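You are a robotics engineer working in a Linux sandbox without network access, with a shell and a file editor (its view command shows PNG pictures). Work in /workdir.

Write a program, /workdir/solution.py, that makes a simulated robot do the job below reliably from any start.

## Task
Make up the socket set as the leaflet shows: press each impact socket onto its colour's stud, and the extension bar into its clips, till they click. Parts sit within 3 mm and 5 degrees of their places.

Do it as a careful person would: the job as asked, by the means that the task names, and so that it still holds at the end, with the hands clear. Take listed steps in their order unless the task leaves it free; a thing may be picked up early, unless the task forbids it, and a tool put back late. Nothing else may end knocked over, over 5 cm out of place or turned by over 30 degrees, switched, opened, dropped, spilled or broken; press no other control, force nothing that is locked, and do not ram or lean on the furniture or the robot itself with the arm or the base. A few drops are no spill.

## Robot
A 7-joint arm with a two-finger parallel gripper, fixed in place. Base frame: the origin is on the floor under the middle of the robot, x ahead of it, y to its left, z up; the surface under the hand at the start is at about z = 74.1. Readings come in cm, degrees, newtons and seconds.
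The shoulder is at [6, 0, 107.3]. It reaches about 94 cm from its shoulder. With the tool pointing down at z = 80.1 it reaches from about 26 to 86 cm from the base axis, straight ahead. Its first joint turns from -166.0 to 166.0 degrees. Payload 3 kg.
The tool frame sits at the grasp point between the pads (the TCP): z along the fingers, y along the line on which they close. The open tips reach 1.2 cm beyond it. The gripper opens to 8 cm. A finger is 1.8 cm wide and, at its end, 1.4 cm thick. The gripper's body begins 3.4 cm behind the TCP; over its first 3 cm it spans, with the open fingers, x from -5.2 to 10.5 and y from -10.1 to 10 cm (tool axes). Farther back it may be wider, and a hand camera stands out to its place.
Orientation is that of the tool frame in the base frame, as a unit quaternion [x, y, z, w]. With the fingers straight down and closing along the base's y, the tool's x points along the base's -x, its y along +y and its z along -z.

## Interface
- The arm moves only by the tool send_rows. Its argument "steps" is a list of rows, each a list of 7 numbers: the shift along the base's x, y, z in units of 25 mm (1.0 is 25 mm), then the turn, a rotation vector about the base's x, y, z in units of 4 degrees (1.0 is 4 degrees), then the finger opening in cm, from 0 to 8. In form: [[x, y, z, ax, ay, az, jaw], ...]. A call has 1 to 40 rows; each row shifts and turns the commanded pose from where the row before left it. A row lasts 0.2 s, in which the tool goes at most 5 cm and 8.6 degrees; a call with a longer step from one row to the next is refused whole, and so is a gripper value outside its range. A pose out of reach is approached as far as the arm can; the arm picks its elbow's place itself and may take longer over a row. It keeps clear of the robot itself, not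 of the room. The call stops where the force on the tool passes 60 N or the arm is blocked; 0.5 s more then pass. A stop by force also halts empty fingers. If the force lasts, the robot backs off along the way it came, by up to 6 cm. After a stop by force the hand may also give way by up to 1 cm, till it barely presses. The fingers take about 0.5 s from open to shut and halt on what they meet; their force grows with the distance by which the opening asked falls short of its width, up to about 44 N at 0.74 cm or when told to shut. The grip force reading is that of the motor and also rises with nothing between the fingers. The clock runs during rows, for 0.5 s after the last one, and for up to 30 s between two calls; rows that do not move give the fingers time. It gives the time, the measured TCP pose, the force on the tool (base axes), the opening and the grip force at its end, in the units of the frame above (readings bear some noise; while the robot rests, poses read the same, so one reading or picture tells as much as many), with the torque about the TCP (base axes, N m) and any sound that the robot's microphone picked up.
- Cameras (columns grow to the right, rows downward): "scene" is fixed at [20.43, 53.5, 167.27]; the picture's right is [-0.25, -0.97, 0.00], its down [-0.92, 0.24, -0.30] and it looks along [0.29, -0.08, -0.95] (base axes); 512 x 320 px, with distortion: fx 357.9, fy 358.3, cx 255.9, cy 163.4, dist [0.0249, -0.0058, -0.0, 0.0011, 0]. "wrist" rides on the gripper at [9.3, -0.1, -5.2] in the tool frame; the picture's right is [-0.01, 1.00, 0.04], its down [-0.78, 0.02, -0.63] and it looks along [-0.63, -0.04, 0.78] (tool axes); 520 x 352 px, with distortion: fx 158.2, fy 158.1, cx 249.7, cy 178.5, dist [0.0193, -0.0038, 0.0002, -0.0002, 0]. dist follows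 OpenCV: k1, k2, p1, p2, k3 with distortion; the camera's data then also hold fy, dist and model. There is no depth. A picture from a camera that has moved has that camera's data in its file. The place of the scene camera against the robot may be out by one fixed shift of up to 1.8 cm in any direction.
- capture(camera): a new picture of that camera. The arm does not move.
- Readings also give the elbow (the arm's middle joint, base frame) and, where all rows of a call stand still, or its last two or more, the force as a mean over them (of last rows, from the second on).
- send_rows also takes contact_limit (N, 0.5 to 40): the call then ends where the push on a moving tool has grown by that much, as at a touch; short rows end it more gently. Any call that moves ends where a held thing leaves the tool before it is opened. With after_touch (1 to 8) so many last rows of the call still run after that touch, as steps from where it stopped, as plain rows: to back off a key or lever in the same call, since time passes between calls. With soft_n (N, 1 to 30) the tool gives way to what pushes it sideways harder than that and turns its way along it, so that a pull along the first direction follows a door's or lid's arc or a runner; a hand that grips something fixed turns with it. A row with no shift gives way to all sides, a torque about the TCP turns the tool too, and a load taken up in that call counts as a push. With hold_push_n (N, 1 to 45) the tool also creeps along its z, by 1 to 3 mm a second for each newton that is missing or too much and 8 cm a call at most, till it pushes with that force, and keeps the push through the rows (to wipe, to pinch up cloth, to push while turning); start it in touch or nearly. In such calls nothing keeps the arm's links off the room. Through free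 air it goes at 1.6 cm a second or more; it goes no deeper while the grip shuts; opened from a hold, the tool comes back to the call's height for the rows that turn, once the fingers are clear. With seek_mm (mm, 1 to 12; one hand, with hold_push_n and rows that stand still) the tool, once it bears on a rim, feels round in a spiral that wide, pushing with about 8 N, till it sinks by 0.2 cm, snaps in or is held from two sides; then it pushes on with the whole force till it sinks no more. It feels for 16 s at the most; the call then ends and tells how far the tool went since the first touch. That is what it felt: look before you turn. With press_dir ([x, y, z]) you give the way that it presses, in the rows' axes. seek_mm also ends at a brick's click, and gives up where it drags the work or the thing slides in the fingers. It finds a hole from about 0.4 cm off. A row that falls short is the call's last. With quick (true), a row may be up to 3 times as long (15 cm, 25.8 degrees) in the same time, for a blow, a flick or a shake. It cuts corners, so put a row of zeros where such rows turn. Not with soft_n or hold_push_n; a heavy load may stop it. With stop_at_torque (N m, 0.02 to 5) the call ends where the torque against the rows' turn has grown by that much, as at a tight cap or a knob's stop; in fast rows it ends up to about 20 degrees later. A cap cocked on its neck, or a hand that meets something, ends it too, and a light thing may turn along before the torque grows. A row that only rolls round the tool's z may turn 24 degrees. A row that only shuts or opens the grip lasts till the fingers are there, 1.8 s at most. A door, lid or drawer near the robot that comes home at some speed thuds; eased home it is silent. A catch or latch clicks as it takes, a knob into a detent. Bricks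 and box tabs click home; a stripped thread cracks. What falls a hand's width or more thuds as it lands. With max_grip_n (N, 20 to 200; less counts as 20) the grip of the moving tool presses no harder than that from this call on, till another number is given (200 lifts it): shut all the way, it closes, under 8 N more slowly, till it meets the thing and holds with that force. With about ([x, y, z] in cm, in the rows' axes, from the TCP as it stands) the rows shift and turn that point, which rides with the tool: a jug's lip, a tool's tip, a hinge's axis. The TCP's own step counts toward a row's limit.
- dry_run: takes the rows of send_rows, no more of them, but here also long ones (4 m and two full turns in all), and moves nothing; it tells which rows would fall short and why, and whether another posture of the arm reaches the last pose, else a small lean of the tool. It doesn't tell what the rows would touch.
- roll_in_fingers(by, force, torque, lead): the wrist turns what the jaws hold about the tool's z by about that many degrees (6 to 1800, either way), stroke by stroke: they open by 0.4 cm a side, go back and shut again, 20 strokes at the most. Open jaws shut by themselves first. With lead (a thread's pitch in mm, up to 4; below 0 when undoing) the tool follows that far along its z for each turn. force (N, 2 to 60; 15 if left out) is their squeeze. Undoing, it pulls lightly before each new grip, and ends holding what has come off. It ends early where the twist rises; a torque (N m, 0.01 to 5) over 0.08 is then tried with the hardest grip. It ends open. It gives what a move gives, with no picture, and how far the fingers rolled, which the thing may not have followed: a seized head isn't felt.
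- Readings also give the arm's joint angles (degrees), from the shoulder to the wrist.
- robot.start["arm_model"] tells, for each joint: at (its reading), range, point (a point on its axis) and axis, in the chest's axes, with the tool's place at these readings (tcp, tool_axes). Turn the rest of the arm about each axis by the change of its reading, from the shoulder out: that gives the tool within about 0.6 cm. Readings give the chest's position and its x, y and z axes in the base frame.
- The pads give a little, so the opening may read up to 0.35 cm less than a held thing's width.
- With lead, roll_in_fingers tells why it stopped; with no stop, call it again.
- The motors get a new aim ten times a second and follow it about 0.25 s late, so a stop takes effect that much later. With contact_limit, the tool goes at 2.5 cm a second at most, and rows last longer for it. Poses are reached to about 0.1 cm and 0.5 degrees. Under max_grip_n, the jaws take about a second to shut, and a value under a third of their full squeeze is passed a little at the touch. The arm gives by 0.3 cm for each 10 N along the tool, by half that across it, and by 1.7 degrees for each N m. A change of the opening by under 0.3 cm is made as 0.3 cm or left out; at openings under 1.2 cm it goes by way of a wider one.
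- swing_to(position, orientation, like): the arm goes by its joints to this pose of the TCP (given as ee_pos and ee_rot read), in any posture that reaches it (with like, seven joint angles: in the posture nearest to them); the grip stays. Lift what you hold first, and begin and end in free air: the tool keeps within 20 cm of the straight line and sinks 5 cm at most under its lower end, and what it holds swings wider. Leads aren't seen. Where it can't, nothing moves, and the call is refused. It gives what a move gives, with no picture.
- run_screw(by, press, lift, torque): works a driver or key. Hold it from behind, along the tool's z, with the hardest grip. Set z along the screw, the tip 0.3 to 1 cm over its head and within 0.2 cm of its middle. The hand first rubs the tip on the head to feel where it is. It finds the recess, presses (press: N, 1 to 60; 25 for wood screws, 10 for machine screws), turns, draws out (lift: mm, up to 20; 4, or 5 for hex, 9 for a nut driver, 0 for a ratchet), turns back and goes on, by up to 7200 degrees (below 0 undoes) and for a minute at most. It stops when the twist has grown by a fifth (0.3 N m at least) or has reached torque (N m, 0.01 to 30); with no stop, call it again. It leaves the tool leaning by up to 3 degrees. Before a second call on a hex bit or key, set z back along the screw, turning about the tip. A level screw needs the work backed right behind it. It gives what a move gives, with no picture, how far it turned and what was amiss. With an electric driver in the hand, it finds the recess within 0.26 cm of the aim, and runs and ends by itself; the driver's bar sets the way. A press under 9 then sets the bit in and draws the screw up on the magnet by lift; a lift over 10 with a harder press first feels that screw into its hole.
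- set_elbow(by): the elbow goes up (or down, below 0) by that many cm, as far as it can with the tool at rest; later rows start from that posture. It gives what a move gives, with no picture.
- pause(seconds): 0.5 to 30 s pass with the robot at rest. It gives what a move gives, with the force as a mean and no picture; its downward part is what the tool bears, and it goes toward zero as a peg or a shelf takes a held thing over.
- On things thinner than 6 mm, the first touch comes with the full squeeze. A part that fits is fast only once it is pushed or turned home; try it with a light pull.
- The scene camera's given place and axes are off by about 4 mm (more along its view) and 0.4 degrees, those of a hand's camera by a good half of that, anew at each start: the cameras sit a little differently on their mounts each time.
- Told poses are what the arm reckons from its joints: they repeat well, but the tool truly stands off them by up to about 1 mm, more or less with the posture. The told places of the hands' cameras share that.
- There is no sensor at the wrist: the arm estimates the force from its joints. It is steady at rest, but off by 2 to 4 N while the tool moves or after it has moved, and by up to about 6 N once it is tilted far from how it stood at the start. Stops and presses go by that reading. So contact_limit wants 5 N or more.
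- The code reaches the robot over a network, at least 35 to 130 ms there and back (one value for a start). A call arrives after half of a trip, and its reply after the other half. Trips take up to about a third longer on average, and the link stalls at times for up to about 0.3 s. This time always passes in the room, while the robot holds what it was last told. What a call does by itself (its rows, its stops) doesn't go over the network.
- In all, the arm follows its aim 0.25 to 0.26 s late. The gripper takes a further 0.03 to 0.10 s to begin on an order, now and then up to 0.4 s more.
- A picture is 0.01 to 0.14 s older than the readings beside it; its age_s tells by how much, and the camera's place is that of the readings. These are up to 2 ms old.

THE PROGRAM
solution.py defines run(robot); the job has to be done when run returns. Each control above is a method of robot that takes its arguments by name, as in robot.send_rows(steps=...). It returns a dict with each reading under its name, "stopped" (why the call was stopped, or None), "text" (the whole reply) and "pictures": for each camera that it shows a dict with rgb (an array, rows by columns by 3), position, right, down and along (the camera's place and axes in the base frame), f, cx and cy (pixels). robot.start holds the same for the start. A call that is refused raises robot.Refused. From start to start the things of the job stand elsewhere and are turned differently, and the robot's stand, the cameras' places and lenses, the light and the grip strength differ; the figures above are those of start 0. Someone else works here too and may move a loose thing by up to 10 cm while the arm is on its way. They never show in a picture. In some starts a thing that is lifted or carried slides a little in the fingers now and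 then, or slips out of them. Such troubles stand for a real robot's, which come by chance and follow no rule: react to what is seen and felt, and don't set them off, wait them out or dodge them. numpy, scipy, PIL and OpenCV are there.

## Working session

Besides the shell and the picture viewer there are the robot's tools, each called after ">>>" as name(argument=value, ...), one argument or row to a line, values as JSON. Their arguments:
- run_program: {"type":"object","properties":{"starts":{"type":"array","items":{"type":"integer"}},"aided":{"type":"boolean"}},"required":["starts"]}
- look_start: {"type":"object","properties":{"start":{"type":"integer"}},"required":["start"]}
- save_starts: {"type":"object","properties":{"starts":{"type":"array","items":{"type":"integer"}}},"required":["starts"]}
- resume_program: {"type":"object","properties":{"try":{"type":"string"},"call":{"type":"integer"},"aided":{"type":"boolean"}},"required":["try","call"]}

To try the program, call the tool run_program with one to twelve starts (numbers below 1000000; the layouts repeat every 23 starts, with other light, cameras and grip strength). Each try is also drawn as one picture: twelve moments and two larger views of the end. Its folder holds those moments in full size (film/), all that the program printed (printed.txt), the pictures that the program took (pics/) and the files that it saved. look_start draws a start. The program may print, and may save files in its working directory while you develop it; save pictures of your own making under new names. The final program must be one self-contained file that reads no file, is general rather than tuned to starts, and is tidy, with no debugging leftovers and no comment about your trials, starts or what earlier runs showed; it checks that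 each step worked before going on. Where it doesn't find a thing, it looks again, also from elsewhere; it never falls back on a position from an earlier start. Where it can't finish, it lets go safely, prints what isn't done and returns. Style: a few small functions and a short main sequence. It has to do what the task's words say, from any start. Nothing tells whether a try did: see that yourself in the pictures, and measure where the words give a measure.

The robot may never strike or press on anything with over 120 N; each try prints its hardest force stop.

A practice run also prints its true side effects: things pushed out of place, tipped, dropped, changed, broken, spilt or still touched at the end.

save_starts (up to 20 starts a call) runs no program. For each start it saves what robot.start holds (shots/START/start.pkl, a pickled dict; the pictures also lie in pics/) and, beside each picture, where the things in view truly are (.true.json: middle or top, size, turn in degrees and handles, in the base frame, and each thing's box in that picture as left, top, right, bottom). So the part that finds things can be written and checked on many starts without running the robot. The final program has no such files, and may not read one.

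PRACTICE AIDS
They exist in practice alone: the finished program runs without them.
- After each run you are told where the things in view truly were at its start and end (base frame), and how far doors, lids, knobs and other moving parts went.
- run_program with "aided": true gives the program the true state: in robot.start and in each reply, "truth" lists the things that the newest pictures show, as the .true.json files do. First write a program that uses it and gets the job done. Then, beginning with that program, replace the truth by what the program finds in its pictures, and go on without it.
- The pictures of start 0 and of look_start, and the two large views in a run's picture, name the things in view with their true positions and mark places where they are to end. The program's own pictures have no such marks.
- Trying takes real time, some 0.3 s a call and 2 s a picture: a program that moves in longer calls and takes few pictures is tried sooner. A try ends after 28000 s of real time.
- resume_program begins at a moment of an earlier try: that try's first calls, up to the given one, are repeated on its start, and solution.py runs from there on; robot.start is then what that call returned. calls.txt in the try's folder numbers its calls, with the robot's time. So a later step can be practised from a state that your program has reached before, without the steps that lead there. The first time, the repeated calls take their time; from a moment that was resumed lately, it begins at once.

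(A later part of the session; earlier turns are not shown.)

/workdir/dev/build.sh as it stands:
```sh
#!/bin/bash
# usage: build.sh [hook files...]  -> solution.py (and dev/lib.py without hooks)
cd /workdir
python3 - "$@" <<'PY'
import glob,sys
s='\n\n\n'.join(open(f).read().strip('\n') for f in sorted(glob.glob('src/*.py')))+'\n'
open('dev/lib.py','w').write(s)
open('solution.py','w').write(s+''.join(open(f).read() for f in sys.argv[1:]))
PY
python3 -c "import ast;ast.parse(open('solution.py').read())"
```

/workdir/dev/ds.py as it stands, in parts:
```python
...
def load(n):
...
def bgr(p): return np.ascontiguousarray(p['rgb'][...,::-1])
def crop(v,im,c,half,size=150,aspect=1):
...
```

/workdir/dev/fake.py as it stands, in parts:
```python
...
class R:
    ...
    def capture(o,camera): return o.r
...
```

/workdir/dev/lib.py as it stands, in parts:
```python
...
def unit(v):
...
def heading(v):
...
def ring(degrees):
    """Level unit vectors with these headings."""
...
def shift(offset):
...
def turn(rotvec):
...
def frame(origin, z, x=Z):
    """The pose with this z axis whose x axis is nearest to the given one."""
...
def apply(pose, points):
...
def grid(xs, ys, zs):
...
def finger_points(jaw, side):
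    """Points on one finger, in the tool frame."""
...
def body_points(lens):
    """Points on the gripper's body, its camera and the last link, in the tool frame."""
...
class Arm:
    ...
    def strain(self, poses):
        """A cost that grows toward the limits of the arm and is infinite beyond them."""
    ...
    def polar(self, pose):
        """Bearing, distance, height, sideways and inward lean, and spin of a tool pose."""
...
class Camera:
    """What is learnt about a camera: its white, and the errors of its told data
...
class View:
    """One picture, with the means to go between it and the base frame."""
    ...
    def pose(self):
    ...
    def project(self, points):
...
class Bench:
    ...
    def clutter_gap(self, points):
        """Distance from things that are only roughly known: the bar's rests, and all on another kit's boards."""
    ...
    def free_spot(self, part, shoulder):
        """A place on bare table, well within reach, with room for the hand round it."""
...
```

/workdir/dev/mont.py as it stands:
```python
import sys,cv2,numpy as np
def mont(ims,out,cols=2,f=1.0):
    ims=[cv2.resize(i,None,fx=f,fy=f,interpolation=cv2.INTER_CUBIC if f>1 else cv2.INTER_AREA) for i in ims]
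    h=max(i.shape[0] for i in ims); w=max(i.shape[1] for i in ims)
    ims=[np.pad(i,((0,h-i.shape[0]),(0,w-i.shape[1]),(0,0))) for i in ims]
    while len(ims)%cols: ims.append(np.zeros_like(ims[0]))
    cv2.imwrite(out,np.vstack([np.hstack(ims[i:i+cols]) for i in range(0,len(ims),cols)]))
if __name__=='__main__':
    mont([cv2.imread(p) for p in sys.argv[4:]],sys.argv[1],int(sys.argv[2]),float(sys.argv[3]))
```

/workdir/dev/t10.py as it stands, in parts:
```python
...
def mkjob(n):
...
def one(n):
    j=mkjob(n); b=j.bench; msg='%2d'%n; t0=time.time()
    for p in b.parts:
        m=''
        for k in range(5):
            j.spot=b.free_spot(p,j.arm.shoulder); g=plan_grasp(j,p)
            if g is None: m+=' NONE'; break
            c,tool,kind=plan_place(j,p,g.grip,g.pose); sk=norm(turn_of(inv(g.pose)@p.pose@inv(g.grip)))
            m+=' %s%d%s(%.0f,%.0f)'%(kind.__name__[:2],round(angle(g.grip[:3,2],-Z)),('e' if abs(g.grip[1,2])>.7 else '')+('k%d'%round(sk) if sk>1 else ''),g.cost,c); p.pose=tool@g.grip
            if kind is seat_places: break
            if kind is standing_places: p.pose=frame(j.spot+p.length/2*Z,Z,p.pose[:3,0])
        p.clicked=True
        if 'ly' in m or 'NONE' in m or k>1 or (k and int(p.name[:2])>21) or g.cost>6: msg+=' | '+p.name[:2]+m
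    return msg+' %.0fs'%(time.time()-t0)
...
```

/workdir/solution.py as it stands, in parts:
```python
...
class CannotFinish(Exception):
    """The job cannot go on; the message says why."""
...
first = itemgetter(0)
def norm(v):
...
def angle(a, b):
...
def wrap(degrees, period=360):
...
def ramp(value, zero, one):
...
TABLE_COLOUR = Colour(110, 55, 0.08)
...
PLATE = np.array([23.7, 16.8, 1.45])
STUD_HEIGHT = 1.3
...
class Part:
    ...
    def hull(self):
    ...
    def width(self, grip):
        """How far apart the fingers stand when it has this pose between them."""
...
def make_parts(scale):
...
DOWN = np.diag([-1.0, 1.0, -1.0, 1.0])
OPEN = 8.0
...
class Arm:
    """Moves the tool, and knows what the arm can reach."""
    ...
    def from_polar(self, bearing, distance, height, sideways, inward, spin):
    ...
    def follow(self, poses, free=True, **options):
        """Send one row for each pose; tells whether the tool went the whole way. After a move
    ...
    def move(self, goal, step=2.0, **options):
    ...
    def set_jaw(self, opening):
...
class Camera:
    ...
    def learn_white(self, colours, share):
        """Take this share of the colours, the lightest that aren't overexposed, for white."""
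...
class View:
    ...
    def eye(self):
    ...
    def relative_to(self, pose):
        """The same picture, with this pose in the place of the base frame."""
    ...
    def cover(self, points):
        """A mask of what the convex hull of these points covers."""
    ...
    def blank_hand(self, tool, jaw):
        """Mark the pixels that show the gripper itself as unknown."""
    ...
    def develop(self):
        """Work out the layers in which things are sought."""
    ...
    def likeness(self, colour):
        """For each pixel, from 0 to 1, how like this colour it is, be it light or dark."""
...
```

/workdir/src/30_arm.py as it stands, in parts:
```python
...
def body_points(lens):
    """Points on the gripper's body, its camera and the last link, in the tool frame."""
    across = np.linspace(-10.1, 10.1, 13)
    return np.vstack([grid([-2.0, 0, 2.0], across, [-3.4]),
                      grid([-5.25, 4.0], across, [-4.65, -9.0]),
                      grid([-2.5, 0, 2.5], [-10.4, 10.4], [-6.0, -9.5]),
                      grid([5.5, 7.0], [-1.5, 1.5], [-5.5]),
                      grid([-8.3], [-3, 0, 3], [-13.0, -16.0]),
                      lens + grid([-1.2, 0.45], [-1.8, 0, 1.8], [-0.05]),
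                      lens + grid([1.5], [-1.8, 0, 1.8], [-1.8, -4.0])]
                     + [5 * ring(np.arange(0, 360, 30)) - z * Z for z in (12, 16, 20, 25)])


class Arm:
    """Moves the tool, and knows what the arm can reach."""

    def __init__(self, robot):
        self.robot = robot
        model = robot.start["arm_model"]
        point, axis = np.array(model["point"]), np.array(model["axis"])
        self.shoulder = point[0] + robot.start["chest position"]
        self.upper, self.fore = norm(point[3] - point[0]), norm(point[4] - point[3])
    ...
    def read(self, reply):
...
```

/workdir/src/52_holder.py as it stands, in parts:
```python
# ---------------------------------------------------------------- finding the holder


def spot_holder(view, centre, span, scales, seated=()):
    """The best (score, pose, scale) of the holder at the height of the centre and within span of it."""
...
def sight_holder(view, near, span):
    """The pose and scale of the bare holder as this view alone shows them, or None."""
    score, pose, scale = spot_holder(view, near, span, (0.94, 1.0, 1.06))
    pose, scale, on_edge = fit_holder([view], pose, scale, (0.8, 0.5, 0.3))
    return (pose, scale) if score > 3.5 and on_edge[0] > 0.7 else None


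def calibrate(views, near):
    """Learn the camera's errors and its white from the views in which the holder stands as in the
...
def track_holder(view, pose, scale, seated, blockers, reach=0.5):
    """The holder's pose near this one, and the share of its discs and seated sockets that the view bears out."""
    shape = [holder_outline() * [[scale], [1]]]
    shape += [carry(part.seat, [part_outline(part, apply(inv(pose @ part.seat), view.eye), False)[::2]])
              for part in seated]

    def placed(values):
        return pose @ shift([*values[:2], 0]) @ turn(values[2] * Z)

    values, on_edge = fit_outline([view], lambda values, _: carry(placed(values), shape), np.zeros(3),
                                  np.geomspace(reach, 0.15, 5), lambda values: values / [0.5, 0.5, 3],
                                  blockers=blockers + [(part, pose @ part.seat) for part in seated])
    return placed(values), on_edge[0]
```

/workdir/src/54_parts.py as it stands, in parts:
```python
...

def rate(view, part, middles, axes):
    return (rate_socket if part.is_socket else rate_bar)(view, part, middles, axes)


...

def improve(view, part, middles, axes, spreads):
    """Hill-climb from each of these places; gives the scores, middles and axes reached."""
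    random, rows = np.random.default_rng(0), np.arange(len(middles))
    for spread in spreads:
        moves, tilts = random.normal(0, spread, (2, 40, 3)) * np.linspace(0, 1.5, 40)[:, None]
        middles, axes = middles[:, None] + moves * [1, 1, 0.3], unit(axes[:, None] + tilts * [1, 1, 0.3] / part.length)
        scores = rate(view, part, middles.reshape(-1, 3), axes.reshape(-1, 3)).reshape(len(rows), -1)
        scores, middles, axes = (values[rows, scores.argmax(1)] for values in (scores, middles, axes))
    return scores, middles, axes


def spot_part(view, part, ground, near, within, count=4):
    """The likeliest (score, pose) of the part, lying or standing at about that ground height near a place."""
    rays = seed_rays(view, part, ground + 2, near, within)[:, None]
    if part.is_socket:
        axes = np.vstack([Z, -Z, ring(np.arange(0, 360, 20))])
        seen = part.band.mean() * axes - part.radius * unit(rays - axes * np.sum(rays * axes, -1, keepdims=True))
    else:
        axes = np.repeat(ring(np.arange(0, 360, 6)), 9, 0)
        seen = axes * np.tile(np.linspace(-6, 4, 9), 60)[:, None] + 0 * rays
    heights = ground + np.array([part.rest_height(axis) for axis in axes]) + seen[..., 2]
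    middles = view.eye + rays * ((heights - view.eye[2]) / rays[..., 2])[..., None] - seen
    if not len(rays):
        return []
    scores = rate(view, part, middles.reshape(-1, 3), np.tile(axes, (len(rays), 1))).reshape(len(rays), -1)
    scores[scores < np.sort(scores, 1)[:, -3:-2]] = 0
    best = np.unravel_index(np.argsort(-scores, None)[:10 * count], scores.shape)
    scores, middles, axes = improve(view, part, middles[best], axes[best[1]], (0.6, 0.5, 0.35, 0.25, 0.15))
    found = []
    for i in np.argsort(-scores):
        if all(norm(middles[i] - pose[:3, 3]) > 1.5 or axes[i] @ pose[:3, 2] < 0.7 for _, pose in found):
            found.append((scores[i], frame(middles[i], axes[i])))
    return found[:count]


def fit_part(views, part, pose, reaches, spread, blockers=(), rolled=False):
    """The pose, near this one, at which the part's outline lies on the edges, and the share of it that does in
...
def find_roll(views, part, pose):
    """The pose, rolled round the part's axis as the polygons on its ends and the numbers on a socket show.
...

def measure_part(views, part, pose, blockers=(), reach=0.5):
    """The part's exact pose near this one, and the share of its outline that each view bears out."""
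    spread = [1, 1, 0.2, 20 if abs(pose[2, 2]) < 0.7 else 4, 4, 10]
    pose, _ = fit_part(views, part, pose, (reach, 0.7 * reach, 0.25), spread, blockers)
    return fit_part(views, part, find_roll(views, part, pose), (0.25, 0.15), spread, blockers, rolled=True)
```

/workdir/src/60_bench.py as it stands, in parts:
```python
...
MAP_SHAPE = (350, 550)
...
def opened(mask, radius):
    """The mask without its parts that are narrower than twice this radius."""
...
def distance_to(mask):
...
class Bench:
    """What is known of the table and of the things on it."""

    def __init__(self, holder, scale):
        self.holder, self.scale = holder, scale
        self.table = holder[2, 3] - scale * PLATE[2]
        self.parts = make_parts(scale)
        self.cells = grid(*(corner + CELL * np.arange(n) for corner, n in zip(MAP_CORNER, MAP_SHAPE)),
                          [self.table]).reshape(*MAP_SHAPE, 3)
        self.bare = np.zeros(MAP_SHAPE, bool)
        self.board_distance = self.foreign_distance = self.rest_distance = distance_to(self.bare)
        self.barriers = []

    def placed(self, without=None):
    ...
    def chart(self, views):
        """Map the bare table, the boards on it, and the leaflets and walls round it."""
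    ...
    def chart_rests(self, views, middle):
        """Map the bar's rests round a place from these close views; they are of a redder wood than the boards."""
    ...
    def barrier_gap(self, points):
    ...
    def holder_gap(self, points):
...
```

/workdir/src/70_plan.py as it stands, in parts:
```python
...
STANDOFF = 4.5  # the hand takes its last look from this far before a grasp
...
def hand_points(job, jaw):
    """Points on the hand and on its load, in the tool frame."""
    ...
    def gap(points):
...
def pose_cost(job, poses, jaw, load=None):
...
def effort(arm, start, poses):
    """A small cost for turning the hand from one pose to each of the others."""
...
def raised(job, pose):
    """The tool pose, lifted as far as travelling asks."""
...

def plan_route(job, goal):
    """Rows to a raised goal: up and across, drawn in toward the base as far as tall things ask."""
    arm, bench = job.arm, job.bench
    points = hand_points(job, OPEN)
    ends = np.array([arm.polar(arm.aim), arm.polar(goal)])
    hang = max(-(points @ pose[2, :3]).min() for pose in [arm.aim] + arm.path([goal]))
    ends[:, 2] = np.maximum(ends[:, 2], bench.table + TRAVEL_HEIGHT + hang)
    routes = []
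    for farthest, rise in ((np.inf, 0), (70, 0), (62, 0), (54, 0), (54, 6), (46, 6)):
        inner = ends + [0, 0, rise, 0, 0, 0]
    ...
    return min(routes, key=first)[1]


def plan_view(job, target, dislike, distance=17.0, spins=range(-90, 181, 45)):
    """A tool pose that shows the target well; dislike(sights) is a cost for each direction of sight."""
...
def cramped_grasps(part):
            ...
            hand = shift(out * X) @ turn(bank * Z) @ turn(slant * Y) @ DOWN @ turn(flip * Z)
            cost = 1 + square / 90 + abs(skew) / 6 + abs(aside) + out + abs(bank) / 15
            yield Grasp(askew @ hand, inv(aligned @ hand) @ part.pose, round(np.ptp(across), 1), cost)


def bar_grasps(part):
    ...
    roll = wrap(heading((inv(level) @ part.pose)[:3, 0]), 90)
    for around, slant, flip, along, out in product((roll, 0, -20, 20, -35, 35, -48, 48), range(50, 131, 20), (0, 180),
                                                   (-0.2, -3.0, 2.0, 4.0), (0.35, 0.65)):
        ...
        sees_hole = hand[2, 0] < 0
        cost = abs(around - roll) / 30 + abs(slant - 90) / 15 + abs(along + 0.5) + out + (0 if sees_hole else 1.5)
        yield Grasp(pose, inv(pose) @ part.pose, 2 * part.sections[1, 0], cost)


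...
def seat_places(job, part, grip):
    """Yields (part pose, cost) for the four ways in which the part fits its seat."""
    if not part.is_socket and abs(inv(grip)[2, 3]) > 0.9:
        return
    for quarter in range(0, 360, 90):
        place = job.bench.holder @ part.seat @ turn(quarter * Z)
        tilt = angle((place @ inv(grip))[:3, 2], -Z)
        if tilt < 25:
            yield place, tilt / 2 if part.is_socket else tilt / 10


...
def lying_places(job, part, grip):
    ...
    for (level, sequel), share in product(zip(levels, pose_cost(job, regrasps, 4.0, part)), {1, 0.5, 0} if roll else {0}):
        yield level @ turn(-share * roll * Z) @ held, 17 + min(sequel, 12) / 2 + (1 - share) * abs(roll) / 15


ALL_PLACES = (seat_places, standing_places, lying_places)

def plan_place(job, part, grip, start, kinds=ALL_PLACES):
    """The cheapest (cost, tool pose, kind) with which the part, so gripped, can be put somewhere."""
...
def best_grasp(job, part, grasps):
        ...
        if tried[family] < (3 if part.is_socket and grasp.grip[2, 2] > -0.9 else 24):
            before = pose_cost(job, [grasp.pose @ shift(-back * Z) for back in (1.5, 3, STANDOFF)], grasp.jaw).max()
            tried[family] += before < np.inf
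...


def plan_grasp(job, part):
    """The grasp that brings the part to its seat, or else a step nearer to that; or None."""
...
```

```bash
cd /workdir/dev; rm -f ../v/a.png; python3 - <<'E'
from ds import *
D,lens=pickle.load(open('../runs/014_start0/data.pkl','rb')); ims=[]
for pic,T in D:
    v=View(pic,Camera()); im,M=crop(v,bgr(pic),apply(T,-8*Z),15,520)
    for q in v.project(apply(T,body_points(lens)[:-48]))@M[:,:2].T+M[:,2]: cv2.circle(im,tuple(q.round().astype(int)),1,(0,0,255),-1)
    ims.append(im); print(apply(inv(T),v.eye))
mont(ims,'../v/a.png',3)
E
```

```text
[-30.11   8.52  -8.77]
[ -8.48 -30.22  -8.59]
[-27.44 -15.33  -8.6 ]
```

View /workdir/v/a.png

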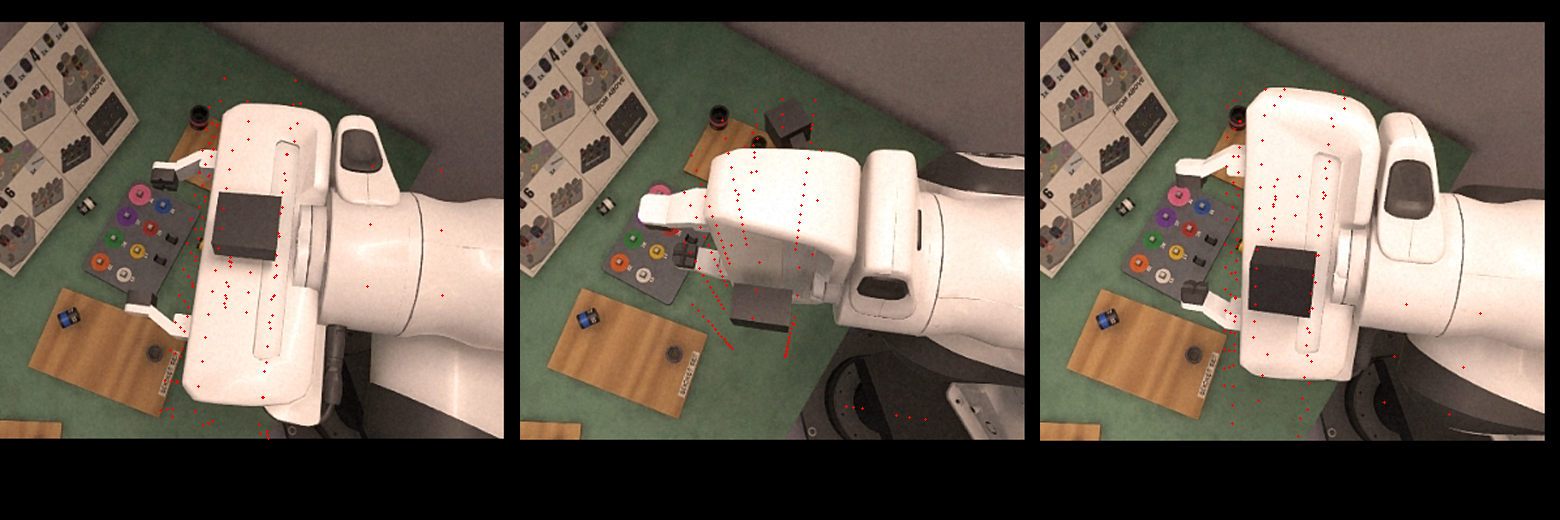

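```bash
cd /workdir && python3 - <<'E'
s=open('src/30_arm.py').read()
i,k=s.index("    across = np.linspace(-10.1"),s.index("class Arm")
s=s[:i]+'''    across = np.linspace(-1, 1, 13)
    return np.vstack([grid([-1.9, 0, 1.9], 9.2 * across, [-3.4]),
                      grid([-2.3, 2.3], 10.1 * across, [-4.4]),
                      grid([-2.8, 2.8], 10.4 * across[::2], [-7.0, -9.8]),
                      grid([0], [-10.2, 10.2], [-4.4, -7.0]),
                      grid([-5.25, -3.7], [-2.1, 0, 2.1], [-4.65, -8.6]),
                      apply(turn(45 * Z), grid([-9.0], [-2.2, 2.2], [-11.0, -15.0])),
                      grid([4.0, 6.5], [-1.5, 1.5], [-6.0]),
                      lens + grid([-1.2, 0.45], [-1.8, 0, 1.8], [-0.05]),
                      lens + grid([1.5], [-1.8, 0, 1.8], [-1.8, -4.0])]
                     + [5 * ring(np.arange(0, 360, 30)) - z * Z for z in (12, 16, 20, 25)])


'''+s[k:]
open('src/30_arm.py','w').write(s)
s=open('src/70_plan.py').read()
s=s.replace('''def plan_route(job''','''def backed_off(pose, distance):
    """The tool pose, moved up as straight as fingers on both sides of a thing allow."""
    return shift(distance * unit(Z - pose[2, 1] * pose[:3, 1])) @ pose


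def plan_route(job''')
s=s.replace("[grasp.pose @ shift(-back * Z) for back in","[backed_off(grasp.pose, way) for way in")
open('src/70_plan.py','w').write(s)
E
dev/build.sh; cd dev; sed -i "s/if 'ly' in m or 'NONE' in m or k>1 or (k and int(p.name\[:2\])>21) or g.cost>6:/if 'NONE' in m or 'k' in m or k>2 or any('(%d,'%i in m for i in range(6,50)):/" t10.py; python3 t10.py
```

```text
 0 | 15 ly90ek12(10,19) st45(2,11) se0(0,0) 6s
 1 | ex ly90(7,17) se90(1,1) 10s
 2 | 21 ly90k20(6,17) st45(1,9) se0(0,0) 12s
 3 | 15 ly90k20(7,18) st45(3,11) se0(0,0) 8s
 4 | ex ly90(6,17) se90(1,0) 11s
 5 | 24 st50(6,9) se0(0,0) | 27 st40(7,9) se0(0,0) | 17 st50k40(12,12) se0(0,0) 7s
 6 12s
 7 | ex ly90(6,17) se90(1,0) 5s
 8 10s
 9 | 19 st50(7,8) se0(0,0) 10s
10 | 19 st45(7,9) se0(0,0) 12s
11 6s
12 | 21 st40k30(10,9) se0(0,0) | 19 ly90e(8,17) st45(2,10) se0(0,0) | ex ly90(7,18) ly90(2,18) ly90(2,18) ly90(2,18) ly90(2,18) 19s
13 12s
14 | 15 ly90ek24(12,18) st45(2,10) se0(0,0) 6s
15 | 17 ly90ek12(6,18) st45(3,11) se0(0,0) | 15 st40(7,9) se0(0,0) 8s
16 | 19 st45(9,9) se0(0,0) 9s
17 7s
18 8s
19 6s
20 | 17 ly90ek24(8,18) st45(2,10) se0(0,0) | 19 st40(6,9) se0(0,0) 7s
21 10s
22 | 17 st40(9,9) se0(0,0) | 21 ly90ek24(7,17) st45(1,10) se0(0,0) 8s
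```

```bash
cd /workdir && sed -i 's|abs(skew) / 6 + abs(aside)|abs(skew) / 3 + abs(aside)|' src/70_plan.py && dev/build.sh && cd dev && python3 - <<'E'
from t10 import *
j=mkjob(12); b=j.bench
for p in b.parts[:8]: p.clicked=True
p=b.parts[-1]
for k in range(3):
    j.spot=b.free_spot(p,j.arm.shoulder); g=plan_grasp(j,p); c,tool,kind=plan_place(j,p,g.grip,g.pose)
    print(j.arm.polar(g.pose),inv(g.grip)[:3,3],kind.__name__,j.arm.polar(tool))
    p.pose=tool@g.grip; print(' roll',heading((inv(frame(p.pose[:3,3],p.pose[:3,2]))@p.pose)[:3,0]))
    for pl,c in seat_places(j,p,g.grip):
        T=pl@inv(g.grip); print('  seat',j.arm.polar(T),j.arm.strain(T),b.gap(apply(T,j.body),p).min(),b.gap(apply(T,finger_points(2.4,1)),p).min(),b.gap(apply(T,finger_points(2.4,-1)),p).min(),b.clutter_gap(apply(T,finger_points(2.4,-1))).min())
E
```

```text
[ 69.86  83.28  77.71 -10.56 -16.99  58.14] [ 0.61 -0.22 -3.  ] lying_places [83.7  50.09 76.47  0.    0.   36.3 ]
 roll 20.0
[85.51 52.38 76.47  0.    0.   34.49] [ 0.61 -0.22 -0.2 ] lying_places [85.51 52.38 76.47  0.    0.   34.49]
 roll 20.000000000000007
  seat [ 54.76  60.39  78.36 -19.88  -2.17   6.24] 0.0 -1.1824613621283162 0.24367354253908502 0.8873279902191125 40.55828506365484
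[85.51 52.38 76.47  0.    0.   34.49] [ 0.61 -0.22 -0.2 ] lying_places [85.51 52.38 76.47  0.    0.   34.49]
 roll 20.00000000000001
  seat [ 54.76  60.39  78.36 -19.88  -2.17   6.24] 0.0 -1.1824613621283162 0.24367354253908502 0.8873279902191125 40.55828506365484
```

```bash
cd /workdir && python3 - <<'E'
s=open('src/70_plan.py').read()
s=s.replace('''    for quarter in range(0, 360, 90):
        place = job.bench.holder @ part.seat @ turn(quarter * Z)
        tilt = angle((place @ inv(grip))[:3, 2], -Z)
        if tilt < 25:
            yield place, tilt / 2 if part.is_socket else tilt / 10
''','''    for roll in range(0, 360, 90 if part.is_socket else 3):
        place = job.bench.holder @ part.seat @ turn(roll * Z)
        tilt = angle(place[:3, :3] @ grip[2, :3], -Z)
        if tilt < 25:
            yield place, tilt / 2 if part.is_socket else tilt / 10 + np.sqrt(3 * abs(wrap(roll, 90)))
''').replace("for the four ways in which the part fits its seat.","for the ways in which the part fits its seat; the bar is best laid with flats level.")
s=s.replace("product((roll, 0, -20, 20, -35, 35, -48, 48)","product((roll, 0.6 * roll, 0, -10, 10, -20, 20, -35, 35)").replace("abs(around - roll) / 30","abs(around - roll) / 5")
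s=s.replace("(1 - share) * abs(roll) / 15","(1 - share) * abs(roll) / 4")
open('src/70_plan.py','w').write(s)

s=open('src/54_parts.py').read()
s=s.replace('''def rate(view, part, middles, axes):
    return (rate_socket if part.is_socket else rate_bar)(view, part, middles, axes)
''','''def rate(views, part, middles, axes):
    scores = [(rate_socket if part.is_socket else rate_bar)(view, part, middles, axes) for view in views]
    return np.prod(np.maximum(scores, 1e-6), 0) ** (1 / len(views))
''')
s=s.replace("def improve(view, part","def improve(views, part").replace("scores = rate(view, part, middles.reshape(-1, 3), axes.reshape","scores = rate(views, part, middles.reshape(-1, 3), axes.reshape")
s=s.replace("scores = rate(view, part, middles.reshape(-1, 3), np.tile","scores = rate([view], part, middles.reshape(-1, 3), np.tile").replace("improve(view, part, middles[best]","improve([view], part, middles[best]")
s=s.replace('''def spot_part(view, part, ground, near, within, count=4):
    """The likeliest (score, pose) of the part, lying or standing at about that ground height near a place."""
''','''def spot_part(view, part, ground, near, within, count=4):
    """The likeliest (score, pose) of the part, lying or standing a little over that ground height near a place."""
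    ground += 0.45 if part.is_socket else 1
''')
i=s.index("def measure_part")
s=s[:i]+'''def measure_part(views, part, pose, blockers=(), reach=0.5, spread=(1, 1, 0.4, 15, 15, 10)):
    """The part's exact pose near this one, and the share of its outline that each view bears out."""
    pose, _ = fit_part(views, part, pose, (reach, 0.7 * reach), spread, blockers)
    pose, _ = fit_part(views, part, pose, (0.35, 0.25), spread, blockers)
    return fit_part(views, part, find_roll(views, part, pose), (0.25, 0.15), spread, blockers, rolled=True)


def gather_leads(bench, views, part):
    """The poses at which these distant views seem to show the part, the likeliest first."""
    hits = [(score, pose, index) for index, view in enumerate(views)
            for score, pose in spot_part(view, part, bench.table, bench.holder[:3, 3], 70)
            if bench.barrier_gap(pose[:3, 3]) > -1]
    if not hits:
        return []
    scores, poses, sources = map(np.array, zip(*hits))
    near = norm(poses[:, None, :2, 3] - poses[:, :2, 3]) < 2
    support = sum((near * scores * (sources == source)).max(1) for source in set(sources)) + scores / 100
    leads = []
    for i in np.argsort(-support):
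        if support[i] > 0.04 and all(norm((poses[i] - lead)[:2, 3]) > 6 for lead in leads):
            leads.append(poses[i])
    return leads[:4]


def identify(bench, views, part, near, within=14):
    """The (merit, pose) of the part near a place, as all of these close views bear it out."""
    grounds = [bench.table] + [bench.holder[2, 3]] * int(bench.holder_gap(near) < 4)
    glimpses = sorted(((score, pose, view) for view, ground in product(views, grounds)
                       for score, pose in spot_part(view, part, ground, near, within, 3)), key=first)
    starts = []
    for _, pose, view in glimpses[-5:]:
        sight = view.eye - pose[:3, 3]
        middles = pose[:3, 3] + np.arange(-1.5, 3, 0.25)[:, None] * sight / sight[2] * (len(views) > 1)
        for axis in (pose[:3, 2], -pose[:3, 2]):
            starts.append((middles[rate(views, part, middles, np.tile(axis, (len(middles), 1))).argmax()], axis))
    best = 0, None
    if starts:
        scores, middles, axes = improve(views, part, *map(np.array, zip(*starts)), (0.6, 0.5, 0.35, 0.25, 0.15))
        for i in np.argsort(-scores)[:3]:
            if scores[i] > max(0.03, scores.max() / 3):
                pose, shares = measure_part(views, part, frame(middles[i], axes[i]), bench.placed(part))
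                score = rate(views, part, pose[None, :3, 3], pose[None, :3, 2])[0]
                best = max(best, (score * shares.min() ** 3 * (bench.barrier_gap(pose[:3, 3]) > 0.4), pose), key=first)
    return best
'''
open('src/54_parts.py','w').write(s)
E
cat > src/80_job.py <<'E'
# ---------------------------------------------------------------- moving about and looking

TABLE_GUESS = 74.1  # the table's height as the task gives it
SURE = 0.06  # a part with this merit counts as found


class Job:
    """The robot, what it knows of the bench, and what it holds."""

    def __init__(self, robot):
        self.robot, self.arm, self.camera = robot, Arm(robot), Camera()
        picture = robot.start["pictures"]["wrist"]
        self.camera.learn_white(picture["rgb"], 0.04)
        self.lens = apply(inv(self.arm.pose), picture["position"])
        self.body = body_points(self.lens)
        self.bench = self.spot = None
        self.load = self.grip = None  # the part in the fingers, and its pose in the tool frame

    def look(self):
        reply = self.robot.capture(camera="wrist")
        self.arm.read(reply)
        view = View(reply["pictures"]["wrist"], self.camera)
        view.blank_hand(self.arm.pose, self.arm.gap)
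        return view.develop()

    def travel(self, goal):
        """Go over everything, then feel down to the goal; tells whether the tool got there."""
        above = raised(self, goal)
        return (self.arm.follow(plan_route(self, above))
                and (np.allclose(above, goal) or self.arm.move(goal, 0.5, contact_limit=10)))

    def look_at(self, target, dislike, **options):
        self.travel(plan_view(self, target, dislike, **options))
        return self.look()


def slanting(degrees):
    return lambda sights: abs(angle(sights, -Z) - degrees) / 15


def survey(job, bearing):
    """Views from high up of the table round this bearing."""
    side = np.sign(bearing - job.arm.polar(job.arm.aim)[0]) or 1
    views = []
    for aside, distance, height, inward in ((-36, 52, 30, 10), (-12, 56, 30, 10), (12, 56, 30, 10),
                                            (36, 52, 30, 10), (25, 36, 24, 25), (-25, 36, 24, 25)):
        pose = job.arm.from_polar(bearing + side * aside, distance, TABLE_GUESS + height, 0, inward, 0)
        if job.bench:
            job.travel(pose)
        else:
            job.arm.move(pose, 4.5)
        views.append(job.look())
    return views


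def holder_hint(job):
    """Where the scene camera seems to show the holder."""
    view = View(job.robot.capture(camera="scene")["pictures"]["scene"], Camera())
    view.camera.learn_white(view.rgb, 0.04)
    return spot_holder(view.develop(), np.array([20, 0, TABLE_GUESS + PLATE[2]]), 75, SCALES)[1][:3, 3]


def map_bench(job):
    """Find the holder, calibrate the hand's camera on it, and map what lies round it."""
    near = holder_hint(job)
    for elsewhere in (0, 50, 25, 0, 50):
        bearing = np.clip(heading(near - job.arm.shoulder), -20, 80)
        overviews = survey(job, bearing)
        job.camera.learn_white([view.rgb for view in overviews[:4]], 0.04)
        job.camera.error = np.zeros(8)
        sightings = [sighting for view in overviews if (sighting := sight_holder(view.develop(), near, 45))]
        if not sightings:
            near = 55 * ring(elsewhere) + near * Z
            continue
        job.bench, near = Bench(*sightings[-1], overviews), sightings[-1][0][:3, 3]
        close = [job.look_at(near, slanting(slant), spins=[spin])
                 for spin, slant in ((-90, 30), (0, 5), (0, 50), (90, 10), (170, 25))]
        if found := calibrate(overviews + close, near):
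            job.bench = Bench(*found, [view.develop() for view in overviews])
            for part in job.bench.parts:
                part.leads = gather_leads(job.bench, overviews, part)
                part.pose = part.leads.pop(0) if part.leads else None
            return
    raise CannotFinish("the holder was not found")


def check_holder(job, view):
    """Bring the holder's pose up to date; tells whether the view shows it."""
    bench = job.bench
    seated = [part for part in bench.parts if part.clicked]
    blockers = [(part, pose) for part, pose in bench.placed(job.load) if not part.clicked]
    blockers += [(job.load, job.arm.pose @ job.grip)] if job.load else []
    spotted = spot_holder(view, bench.holder[:3, 3], 14, [bench.scale], seated)[1]
    share, pose = max((track_holder(view, start, bench.scale, seated, blockers, reach)
                       for start, reach in ((bench.holder, 0.4), (spotted, 0.9))), key=first)
    if share > 0.68:
        bench.holder = pose
    return share > 0.68


def find_holder_again(job):
    for distance, slant, spin in ((24, 10, 0), (30, 30, 0), (24, 20, 90), (24, 20, -90)):
        if check_holder(job, job.look_at(job.bench.holder[:3, 3], slanting(slant), distance=distance, spins=[spin])):
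            return
    raise CannotFinish("the holder is no longer to be seen")


def inspect(job, part, guess):
    """Look at a place from two sides or more; if the part is near there, note its pose and its neighbours'."""
    def dislike(sights):
        off_axis = angle(sights, guess[:3, 2])
        cost = 3 * ramp(abs(off_axis - 90), 45, 70) if part.is_socket else abs(off_axis - 55) / 12
        return cost + slanting(35)(sights) + sum(5 * ramp(angle(sights, target - view.eye), 45, 0) for view in views)

    bench, views, merit = job.bench, [], 0
    while len(views) < 2 or (SURE / 8 < merit < 2 * SURE and len(views) < 4):
        target = apply(guess, (0 if part.is_socket else -2.5) * Z)
        views.append(job.look_at(target, dislike))
        merit, pose = identify(bench, views[-2:], part, guess[:3, 3])
        if merit < SURE and len(views) > 1:  # it may have been moved between the views
            merit, pose = identify(bench, views[-1:], part, guess[:3, 3])
            merit = min(merit, SURE / 2)
        guess = pose if merit > SURE / 8 else guess
    for other in bench.parts:
        if other is not part and not other.clicked:
            sureness, pose = identify(bench, views[-2:], other, guess[:3, 3], 16)
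            other.pose = pose if sureness > 2 * SURE else other.pose
    if merit > SURE:
        part.pose = guess
        bench.chart_rests(views[-2:], guess[:3, 3])
    return merit > SURE


def places_to_seek(job, part):
    """Yields poses near which the part may be: the known ones, then those that new, wider looks suggest."""
    bench, known, part.pose = job.bench, part.pose, None
    yield from [known] * (known is not None)
    while part.leads:
        yield part.leads.pop(0)
    yield from gather_leads(bench, survey(job, heading(bench.holder[:3, 3] - job.arm.shoulder)), part)
    for target in bench.search_grid(bench.holder if known is None else known, job.arm.shoulder):
        merit, pose = identify(bench, [job.look_at(target, slanting(15), distance=26)], part, target, 22)
        if merit > SURE / 2:
            yield pose


def locate(job, part):
    if not any(inspect(job, part, guess) for guess in places_to_seek(job, part)):
        raise CannotFinish(f"the {part.name} was not found")
    part.leads = []
E
cat > src/85_handle.py <<'E'
# ---------------------------------------------------------------- handling the parts

GIVE = 0.04  # cm by which arm and pads yield to each newton of a push
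FULL_PUSH = 52.0


def holding(job):
    return job.arm.gap > 0.6 * job.load.width(np.eye(4))


def pick(job, part):
    """Take the part; tells whether it is in the fingers."""
    arm, bench = job.arm, job.bench
    job.spot = bench.free_spot(part, arm.shoulder)
    grasp = plan_grasp(job, part)
    if grasp is None:
        return False
    arm.jaw = float(min(grasp.jaw, OPEN))
    arrived = job.travel(backed_off(grasp.pose, STANDOFF))
    pose, shares = fit_part([job.look()], part, part.pose, (0.4, 0.25, 0.15), (0.2, 0.2, 0.05, 3, 3, 3),
                            bench.placed(part), rolled=True)
    if arrived and shares[0] > 0.55 and norm((pose - part.pose)[:3, 3]) < 0.6:
        if arm.move(grasp.pose, 0.35, contact_limit=8):
            arm.set_jaw(0)
            job.load, job.grip = part, grasp.grip
            if holding(job) and arm.move(backed_off(grasp.pose, 2), 1):
                part.pose, part.failed_grasps = None, []
                return True
            job.load = None
            arm.set_jaw(grasp.jaw)
        arm.move(backed_off(arm.aim, 2))
    part.failed_grasps.append(grasp.pose)
    return False


def check_grip(job, view):
    """Bring the load's pose in the fingers up to date."""
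    part, views = job.load, [view.relative_to(job.arm.pose)]
    best = 0.6, job.grip
    for slide, tip in [(0, 0), *product((0, 0.6, 1.2), (0, -20, 20))]:
        start = turn(tip * Y) @ shift(-slide * job.arm.pose[2, :3]) @ job.grip
        grip, shares = measure_part(views, part, start, spread=(0.3, 0.1, 0.3, 4, 4, 10))
        best = max(best, (shares[0], grip), key=first)
        if best[0] > 0.85:
            break
    job.grip = best[1]


def check_spot(job, view):
    """Choose another free spot if the view shows that something has come to lie on this one."""
    bench = job.bench
    layer = np.where(view.cover(apply(job.arm.pose @ job.grip, job.load.hull())), np.nan, view.likeness(TABLE_COLOUR))
    near = norm(bench.cells - job.spot) < job.load.length / 2 + 4
    taken = opened(near & bench.bare & (view.read(np.float32(layer), bench.cells) < 0.2), 0.8)
    if taken.any():
        bench.bare &= ~taken
        check_holder(job, view)
        job.spot = bench.free_spot(job.load, job.arm.shoulder)


def push(arm, rest, force, lowest):
    """Press down in small steps, giving way sideways, up to a click, that force or that height;
    rest is what the force read in free air. Tells whether it clicked."""
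    clicks = arm.clicks
    while arm.clicks == clicks and (arm.force - rest)[2] < force and arm.pose[2, 3] > lowest:
        felt = arm.force - rest
        step = np.clip(GIVE * (force - felt[2]) / 2, 0.1, 0.3)
        if not arm.follow([shift(0.008 * felt * (X + Y) - step * Z) @ arm.aim], free=False):
            break
    return arm.clicks > clicks


def ease(arm, rest):
    """Take the push back without pulling."""
    for _ in range(3):
        if (arm.force - rest)[2] > 6:
            arm.follow([shift(0.8 * GIVE * (arm.force - rest)[2] * Z) @ arm.aim], free=False)


def let_go(job):
    """Open the fingers a little and draw them off the load."""
    arm = job.arm
    job.load.pose, job.load = arm.pose @ job.grip, None
    arm.set_jaw(arm.gap + 0.8)
    arm.move(backed_off(arm.aim, 3), 1)


def set_down(job, goal):
    """Lower the load until the table bears it, and let go."""
    arm = job.arm
    if arm.move(shift(0.6 * Z) @ goal, 0.5, contact_limit=8):
        push(arm, arm.force, 3.5, goal[2, 3] - 0.35)
    let_go(job)


def press_in(job, goal):
    """Press the load onto its seat and let go. If it does not go in, lift it again and tell so."""
    arm, part = job.arm, job.load
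    if arm.move(shift((job.bench.scale * STUD_HEIGHT + 0.35) * Z) @ goal, 0.5, contact_limit=8):
        rest, lowest = arm.force, goal[2, 3] - 0.6
        part.clicked = push(arm, rest, 13, lowest)
        if part.clicked or arm.pose[2, 3] - goal[2, 3] < 0.85 * job.bench.scale:
            part.clicked = part.clicked or push(arm, rest, FULL_PUSH, lowest)
            ease(arm, rest)
            let_go(job)
            return True
    arm.move(shift(3 * Z) @ arm.aim, 1)
    return False


def deliver(job, kinds):
    """Carry the load to its seat and press it home, or set it down where it can be taken better."""
    arm, part, misses = job.arm, job.load, 0
    for _ in range(10):
        cost, goal, kind = plan_place(job, part, job.grip, arm.aim, kinds if misses < 3 else ASIDE)
        if cost == np.inf:
            break
        job.travel(raised(job, goal))
        view = job.look()
        if not holding(job):
            part.pose, job.load = frame((arm.pose @ job.grip)[:3, 3] * (X + Y) + (job.bench.table + 2) * Z, Z), None
            return
        check_grip(job, view)
        if kind is not seat_places:
            check_spot(job, view)
        elif not check_holder(job, view):
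            find_holder_again(job)
        cost, goal, _ = plan_place(job, part, job.grip, arm.aim, [kind])
        if cost == np.inf or norm((raised(job, goal) - arm.aim)[:3, 3]) > 3:
            continue
        job.travel(raised(job, goal))
        if kind is not seat_places:
            set_down(job, goal)
            return
        if press_in(job, goal):
            return
        misses += 1
    raise CannotFinish(f"the {part.name} could not be put anywhere")


def on_its_seat(bench, part):
    offset = inv(bench.holder @ part.seat) @ part.pose
    rise = (part.pose - bench.holder @ part.seat)[:3, 3]
    return angle(offset[:3, 2], Z) < 10 and norm(rise[:2]) < 0.4 and rise[2] < 1.05 * bench.scale


def press_home(job, part):
    """Press a part that sits loosely on its seat with the fingertips."""
    arm, seat = job.arm, job.bench.holder @ part.seat
    top = (part.length if part.is_socket else part.width(np.eye(4))) / 2 + 1.2
    arm.jaw = float(2 * part.radius - 1.2) if part.is_socket else 0.0
    poses = [shift(seat[:3, 3] + top * Z) @ turn(spin * Z) @ DOWN for spin in range(0, 360, 15)]
    goal = poses[np.argmin(pose_cost(job, poses, arm.jaw, part) + effort(arm, arm.aim, poses))]
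    if job.travel(shift(1.8 * Z) @ goal):
        rest = arm.force
        clicked = push(arm, rest, FULL_PUSH, goal[2, 3] - 0.6)
        part.clicked = clicked or ((arm.force - rest)[2] >= FULL_PUSH and arm.pose[2, 3] < goal[2, 3] + 0.1)
        arm.move(shift(3 * Z) @ goal, 1)


def fit(job, part):
    """Bring one part from wherever it lies into its seat."""
    for _ in range(10):
        job.arm.jaw = OPEN
        locate(job, part)
        if on_its_seat(job.bench, part):
            press_home(job, part)
        elif pick(job, part):
            deliver(job, ALL_PLACES)
        if part.clicked:
            return
    raise CannotFinish(f"the {part.name} would not go home")


def withdraw(job):
    """Put down whatever is still held, and take the hand clear."""
    arm = job.arm
    if job.load:
        goal = shift(job.spot - (arm.aim @ job.grip)[:3, 3]) @ arm.aim
        goal = shift((job.bench.table - apply(goal, hand_points(job, arm.gap))[:, 2].min()) * Z) @ goal
        job.travel(raised(job, goal))
        set_down(job, goal)
    if job.bench:
        job.travel(arm.from_polar(arm.polar(arm.aim)[0], 42, job.bench.table + 25, 0, 0, 0))
E
cat > src/90_main.py <<'E'
# ---------------------------------------------------------------- the job


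def run(robot):
    job = Job(robot)
    try:
        map_bench(job)
        for part in job.bench.parts:
            fit(job, part)
        print("All eight sockets and the extension bar have clicked home.")
    except (CannotFinish, robot.Refused) as trouble:
        parts = job.bench.parts if job.bench else make_parts(1)
        print(f"Stopped: {trouble}. Not fitted: {', '.join(part.name for part in parts if not part.clicked)}.")
    finally:
        withdraw(job)
E
python3 - <<'E'
s=open('src/70_plan.py').read()
s=s.replace("ALL_PLACES = (seat_places, standing_places, lying_places)","ASIDE = (standing_places, lying_places)\nALL_PLACES = (seat_places, *ASIDE)")
open('src/70_plan.py','w').write(s)
s=open('src/52_holder.py').read()
s=s.replace("(0.94, 1.0, 1.06)","SCALES").replace("finding the holder\n","finding the holder\n\nSCALES = (0.94, 1.0, 1.06)\n")
s=s.replace('''"""The holder's pose near this one, and the share of its discs and seated sockets that the view bears out."""''','''"""The share of the holder's discs and seated sockets that the view bears out, and its pose near this one."""''').replace("    return placed(values), on_edge[0]","    return on_edge[0], placed(values)")
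open('src/52_holder.py','w').write(s)
s=open('src/60_bench.py').read()
s=s.replace("def __init__(self, holder, scale):","def __init__(self, holder, scale, views):")
s=s.replace('''        self.bare = np.zeros(MAP_SHAPE, bool)
        self.board_distance = self.foreign_distance = self.rest_distance = distance_to(self.bare)
        self.barriers = []
''','''        self.rest_distance = distance_to(np.zeros(MAP_SHAPE, bool))
        self.chart(views)
''')
s+='''
    def search_grid(self, start, shoulder):
        """Places spread over all of the table that is within reach, the nearest to this pose first."""
        places = self.cells[::50, ::50][(distance_to(self.bare) < 10)[::50, ::50]]
        places = places[(abs(norm((places - shoulder)[:, :2]) - 58) < 36) & (self.barrier_gap(places) > -5)]
        return places[np.argsort(norm(places - start[:3, 3]))]
'''
open('src/60_bench.py','w').write(s)
E
cat > dev/log.py <<'E'


# ---- dev logging
import pickle as _pk, time as _tm, traceback as _tb
np.set_printoptions(precision=2,suppress=True,linewidth=200)
_TN={'fifteen':15,'seventeen':17,'nineteen':19,'twenty-one':21,'twenty-two':22,'twenty-four':24,'twenty-seven':27,'thirty':30}
def _tname(t): return 'extension bar' if 'extension' in t['name'] else '%d mm socket'%_TN[t['name'].split('-milli')[0]] if 'impact' in t['name'] else t['name']
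_S=dict(n=0,t=0,T={},V=[],job=None,log=None,ev=[])
def _L(*a):
    print('%3d %4.0f'%(_S['n'],_S['t']),*[('%.2f'%x if isinstance(x,(float,np.floating)) else x) for x in a],file=_S['log'],flush=True)
def _E(*a):
    _L('!!',*a); _S['ev'].append('%d:'%_S['n']+' '.join('%.2f'%x if isinstance(x,(float,np.floating)) else str(x) for x in a))
def _err(name,P):
    t=_S['T'].get(name)
    if P is None: return 'None'
    s='%s ax%s'%(P[:3,3].round(1),P[:3,2])
    return s if t is None else s+' err%s tilt %d'%((P[:3,3]-t['centre']).round(2),t['tilt'])
class _Rob:
    def __init__(o,r): o.r=r; o.start=r.start; o.Refused=r.Refused
    def __getattr__(o,k):
        def f(**a):
            r=getattr(o.r,k)(**a); _S['n']+=1; _S['t']=r.get('time_s',0)
            if k=='capture':
                _S['T'].update({_tname(t):t for t in r.get('truth') or []})
                if a['camera']=='wrist': _S['V'].append(dict(n=_S['n'],pic={x:y for x,y in r['pictures']['wrist'].items() if x!='rgb'},all=dict(_S['T'])))
            if r.get('stopped'): _E('STOP',str(r['stopped'])[:60]); _L(r['text'][:400].replace('\n',' '))
            elif 'out of reach' in r['text']: _E('REACH')
            if r.get('heard') and r['heard']!='snap': _E('heard',r['heard'])
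            if k=='send_rows' and len(a['steps'])==1: _L('      z',r['ee_pos'][2],np.array(r['ft_force']),r.get('heard',''))
            return r
        return f
def _wrap(name,after):
    f=globals()[name]
    def g(*a,**k):
        t=_tm.process_time(); r=f(*a,**k); after(r,_tm.process_time()-t,*a,**k); return r
    globals()[name]=g
_look=Job.look
def _lk(j):
    v=_look(j); b=j.bench
    _S['V'][-1].update(tool=j.arm.pose,gap=j.arm.gap,load=j.load and j.load.name,grip=j.grip,holder=b and b.holder,parts=b and [(p.pose,p.clicked) for p in b.parts]); _L('  look',j.arm.polar(j.arm.pose).round(),j.arm.joints.round(),'gap',j.arm.gap); return v
Job.look=_lk
_wrap('identify',lambda r,t,b,vs,p,near,w=14:(w!=16 or r[0]>.05) and _L('   id' if w!=16 else '     other',p.name[:2],len(vs),float(r[0]),_err(p.name,r[1])))
_wrap('inspect',lambda r,t,j,p,g:_L(' inspect',p.name[:2],r,t) if r else _E('miss',p.name[:2]))
_wrap('calibrate',lambda r,t,*a:_L('calib',_err('socket holder',r[0]),r[1],_S['job'].camera.error) if r else _E('nocalib'))
_wrap('plan_grasp',lambda r,t,j,p:_L(' grasp',p.name[:2],float(r.cost),'jaw',float(r.jaw),j.arm.polar(r.pose).round(1),'grip',r.grip[:3,3],r.grip[:3,2],'spot',j.spot,t) if r else _E('nograsp',p.name[:2]))
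_wrap('fit_part',lambda r,t,vs,p,P,re,*a,**k:len(re)==3 and _L('   pre',float(r[1][0]),(r[0]-P)[:3,3],_err(p.name,P)))
_wrap('pick',lambda r,t,j,p:_L(' picked gap',j.arm.gap,'of',p.width(j.grip)) if r else _E('nopick',p.name[:2]))
_wrap('measure_part',lambda r,t,vs,p,P,*a,**k:'spread' in k and _L('   hand',float(r[1][0]),(r[0]-_S['job'].grip)[:3,3],'ang',angle(r[0][:3,2],_S['job'].grip[:3,2]),'roll',wrap(heading((inv(_S['job'].grip)@r[0])[:3,0]),90),_err(p.name,_S['job'].arm.pose@r[0])))
_wrap('track_holder',lambda r,t,v,P,*a:_L('   holder',float(r[0]),(r[1]-_S['job'].bench.holder)[:2,3],'yaw',heading(r[1][:3,0]),*((r[1][:2,3]-h['centre'][:2],h['yaw']) if (h:=_S['T'].get('socket holder')) else ())))
_wrap('find_holder_again',lambda r,t,j:_E('refind holder'))
_wrap('survey',lambda r,t,j,b:_S['n']>20 and _E('survey'))
_wrap('press_home',lambda r,t,j,p:_E('press_home',p.name[:2],p.clicked))
_wrap('set_down',lambda r,t,j,g:_L(' set down',j.arm.polar(g).round(2)))
_wrap('press_in',lambda r,t,j,g:_L(' pressed',j.arm.polar(g).round(2)) if r else _E('noentry',float(g[2,3])))
_wrap('deliver',lambda r,t,j,k:j.arm.gap<1 and _E('lost'))
_wrap('fit',lambda r,t,j,p:_L('FITTED',p.name,t))
_init=Job.__init__
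def _in(j,r): _S['job']=j; _init(j,r)
Job.__init__=_in
_run=run
def run(robot):
    _S['log']=open('log.txt','w')
    try: _run(_Rob(robot))
    except Exception: _L(_tb.format_exc()); raise
    finally:
        j=_S['job']; print(_S['ev'][:14]); _L('cpu',_tm.process_time())
        if j.bench: j.bench.cells=None
        _pk.dump(dict(V=_S['V'],camera=j.camera.__dict__,ev=_S['ev'],scale=j.bench and j.bench.scale,start={k:v for k,v in robot.start.items() if k!='pictures'},lens=j.lens),open('data.pkl','wb'))
E
dev/build.sh dev/log.py; python3 -m pyflakes solution.py 2>&1 | head
```

```text
python3.13: No module named pyflakes
```

>>> run_program(
  starts=[18],
  aided=true,
)

```text
start 18: the program crashed; ended at 2 s after 3 calls; force stops 0; side effects: none; picture: runs/015_start18/film.png
truly, at the start (base frame, cm): socket holder middle [53.1, -0.9, 76.2], turned -141.0 degrees; fifteen-millimetre impact socket middle [43.4, 21.7, 76.5], turned 163.0 degrees; seventeen-millimetre impact socket middle [40.8, 29.6, 76.5], turned -165.0 degrees; nineteen-millimetre impact socket middle [40.6, -27.2, 75.8], turned -153.0 degrees; twenty-one-millimetre impact socket middle [42.0, 18.3, 76.8], turned 78.0 degrees; twenty-two-millimetre impact socket middle [53.0, 28.6, 77.1], turned -76.0 degrees; twenty-four-millimetre impact socket middle [71.5, -21.6, 77.2], turned 7.0 degrees; twenty-seven-millimetre impact socket middle [50.8, -19.7, 77.2], turned 32.0 degrees; thirty-millimetre impact socket middle [71.5, -2.3, 76.4], turned -134.0 degrees; long extension bar middle [57.3, 22.3, 76.8], turned 84.0 degrees; socket set parts board middle [49.6, 23.0, 75.6], turned 84.0 degrees
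truly, at the end (base frame, cm): socket holder middle [53.1, -0.9, 76.2], turned -141.0 degrees; fifteen-millimetre impact socket middle [43.4, 21.7, 76.5], turned 163.0 degrees; seventeen-millimetre impact socket middle [40.8, 29.6, 76.5], turned -165.0 degrees; nineteen-millimetre impact socket middle [40.6, -27.2, 75.8], turned -153.0 degrees; twenty-one-millimetre impact socket middle [42.0, 18.3, 76.8], turned 78.0 degrees; twenty-two-millimetre impact socket middle [53.0, 28.6, 77.1], turned -76.0 degrees; twenty-four-millimetre impact socket middle [71.5, -21.6, 77.2], turned 7.0 degrees; twenty-seven-millimetre impact socket middle [50.8, -19.7, 77.2], turned 32.0 degrees; thirty-millimetre impact socket middle [71.5, -2.3, 76.4], turned -134.0 degrees; long extension bar middle [57.3, 22.3, 76.8], turned 84.0 degrees; socket set parts board middle [49.6, 23.0, 75.6], turned 84.0 degrees; pump crank middle [50.2, 46.0, 78.4], turned -78.0 degrees; shaft cap middle [58.9, 42.2, 76.1], turned -78.0 degrees; priming stopper middle [56.9, 47.2, 76.5], turned -78.0 degrees; wing nut middle [66.7, 43.5, 76.3], turned -83.0 degrees; wing nut middle [63.0, 47.5, 76.3], turned -108.0 degrees
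[]
Traceback (most recent call last):
  File "solution.py", line 1647, in run
    try: _run(_Rob(robot))
         ~~~~^^^^^^^^^^^^^
  File "solution.py", line 1576, in run
    map_bench(job)
    ~~~~~~~~~^^^^^
  File "solution.py", line 1299, in map_bench
    overviews = survey(job, bearing)
  File "solution.py", line 1619, in g
    t=_tm.process_time(); r=f(*a,**k); after(r,_tm.process_time()-t,*a,**k); return r
                            ~^^^^^^^^
  File "solution.py", line 1283, in survey
    views.append(job.look())
                 ~~~~~~~~^^
  File "solution.py", line 1623, in _lk
    v=_look(j); b=j.bench
  File "solution.py", line 1252, in look
    self.arm.read(reply)
    ~~~~~~~~~~~~~^^^^^^^
  File "solution.py", line 222, in read
    self.pose = shift(reply["ee_pos"])
                      ~~~~~^^^^^^^^^^
KeyError: 'ee_pos'
```

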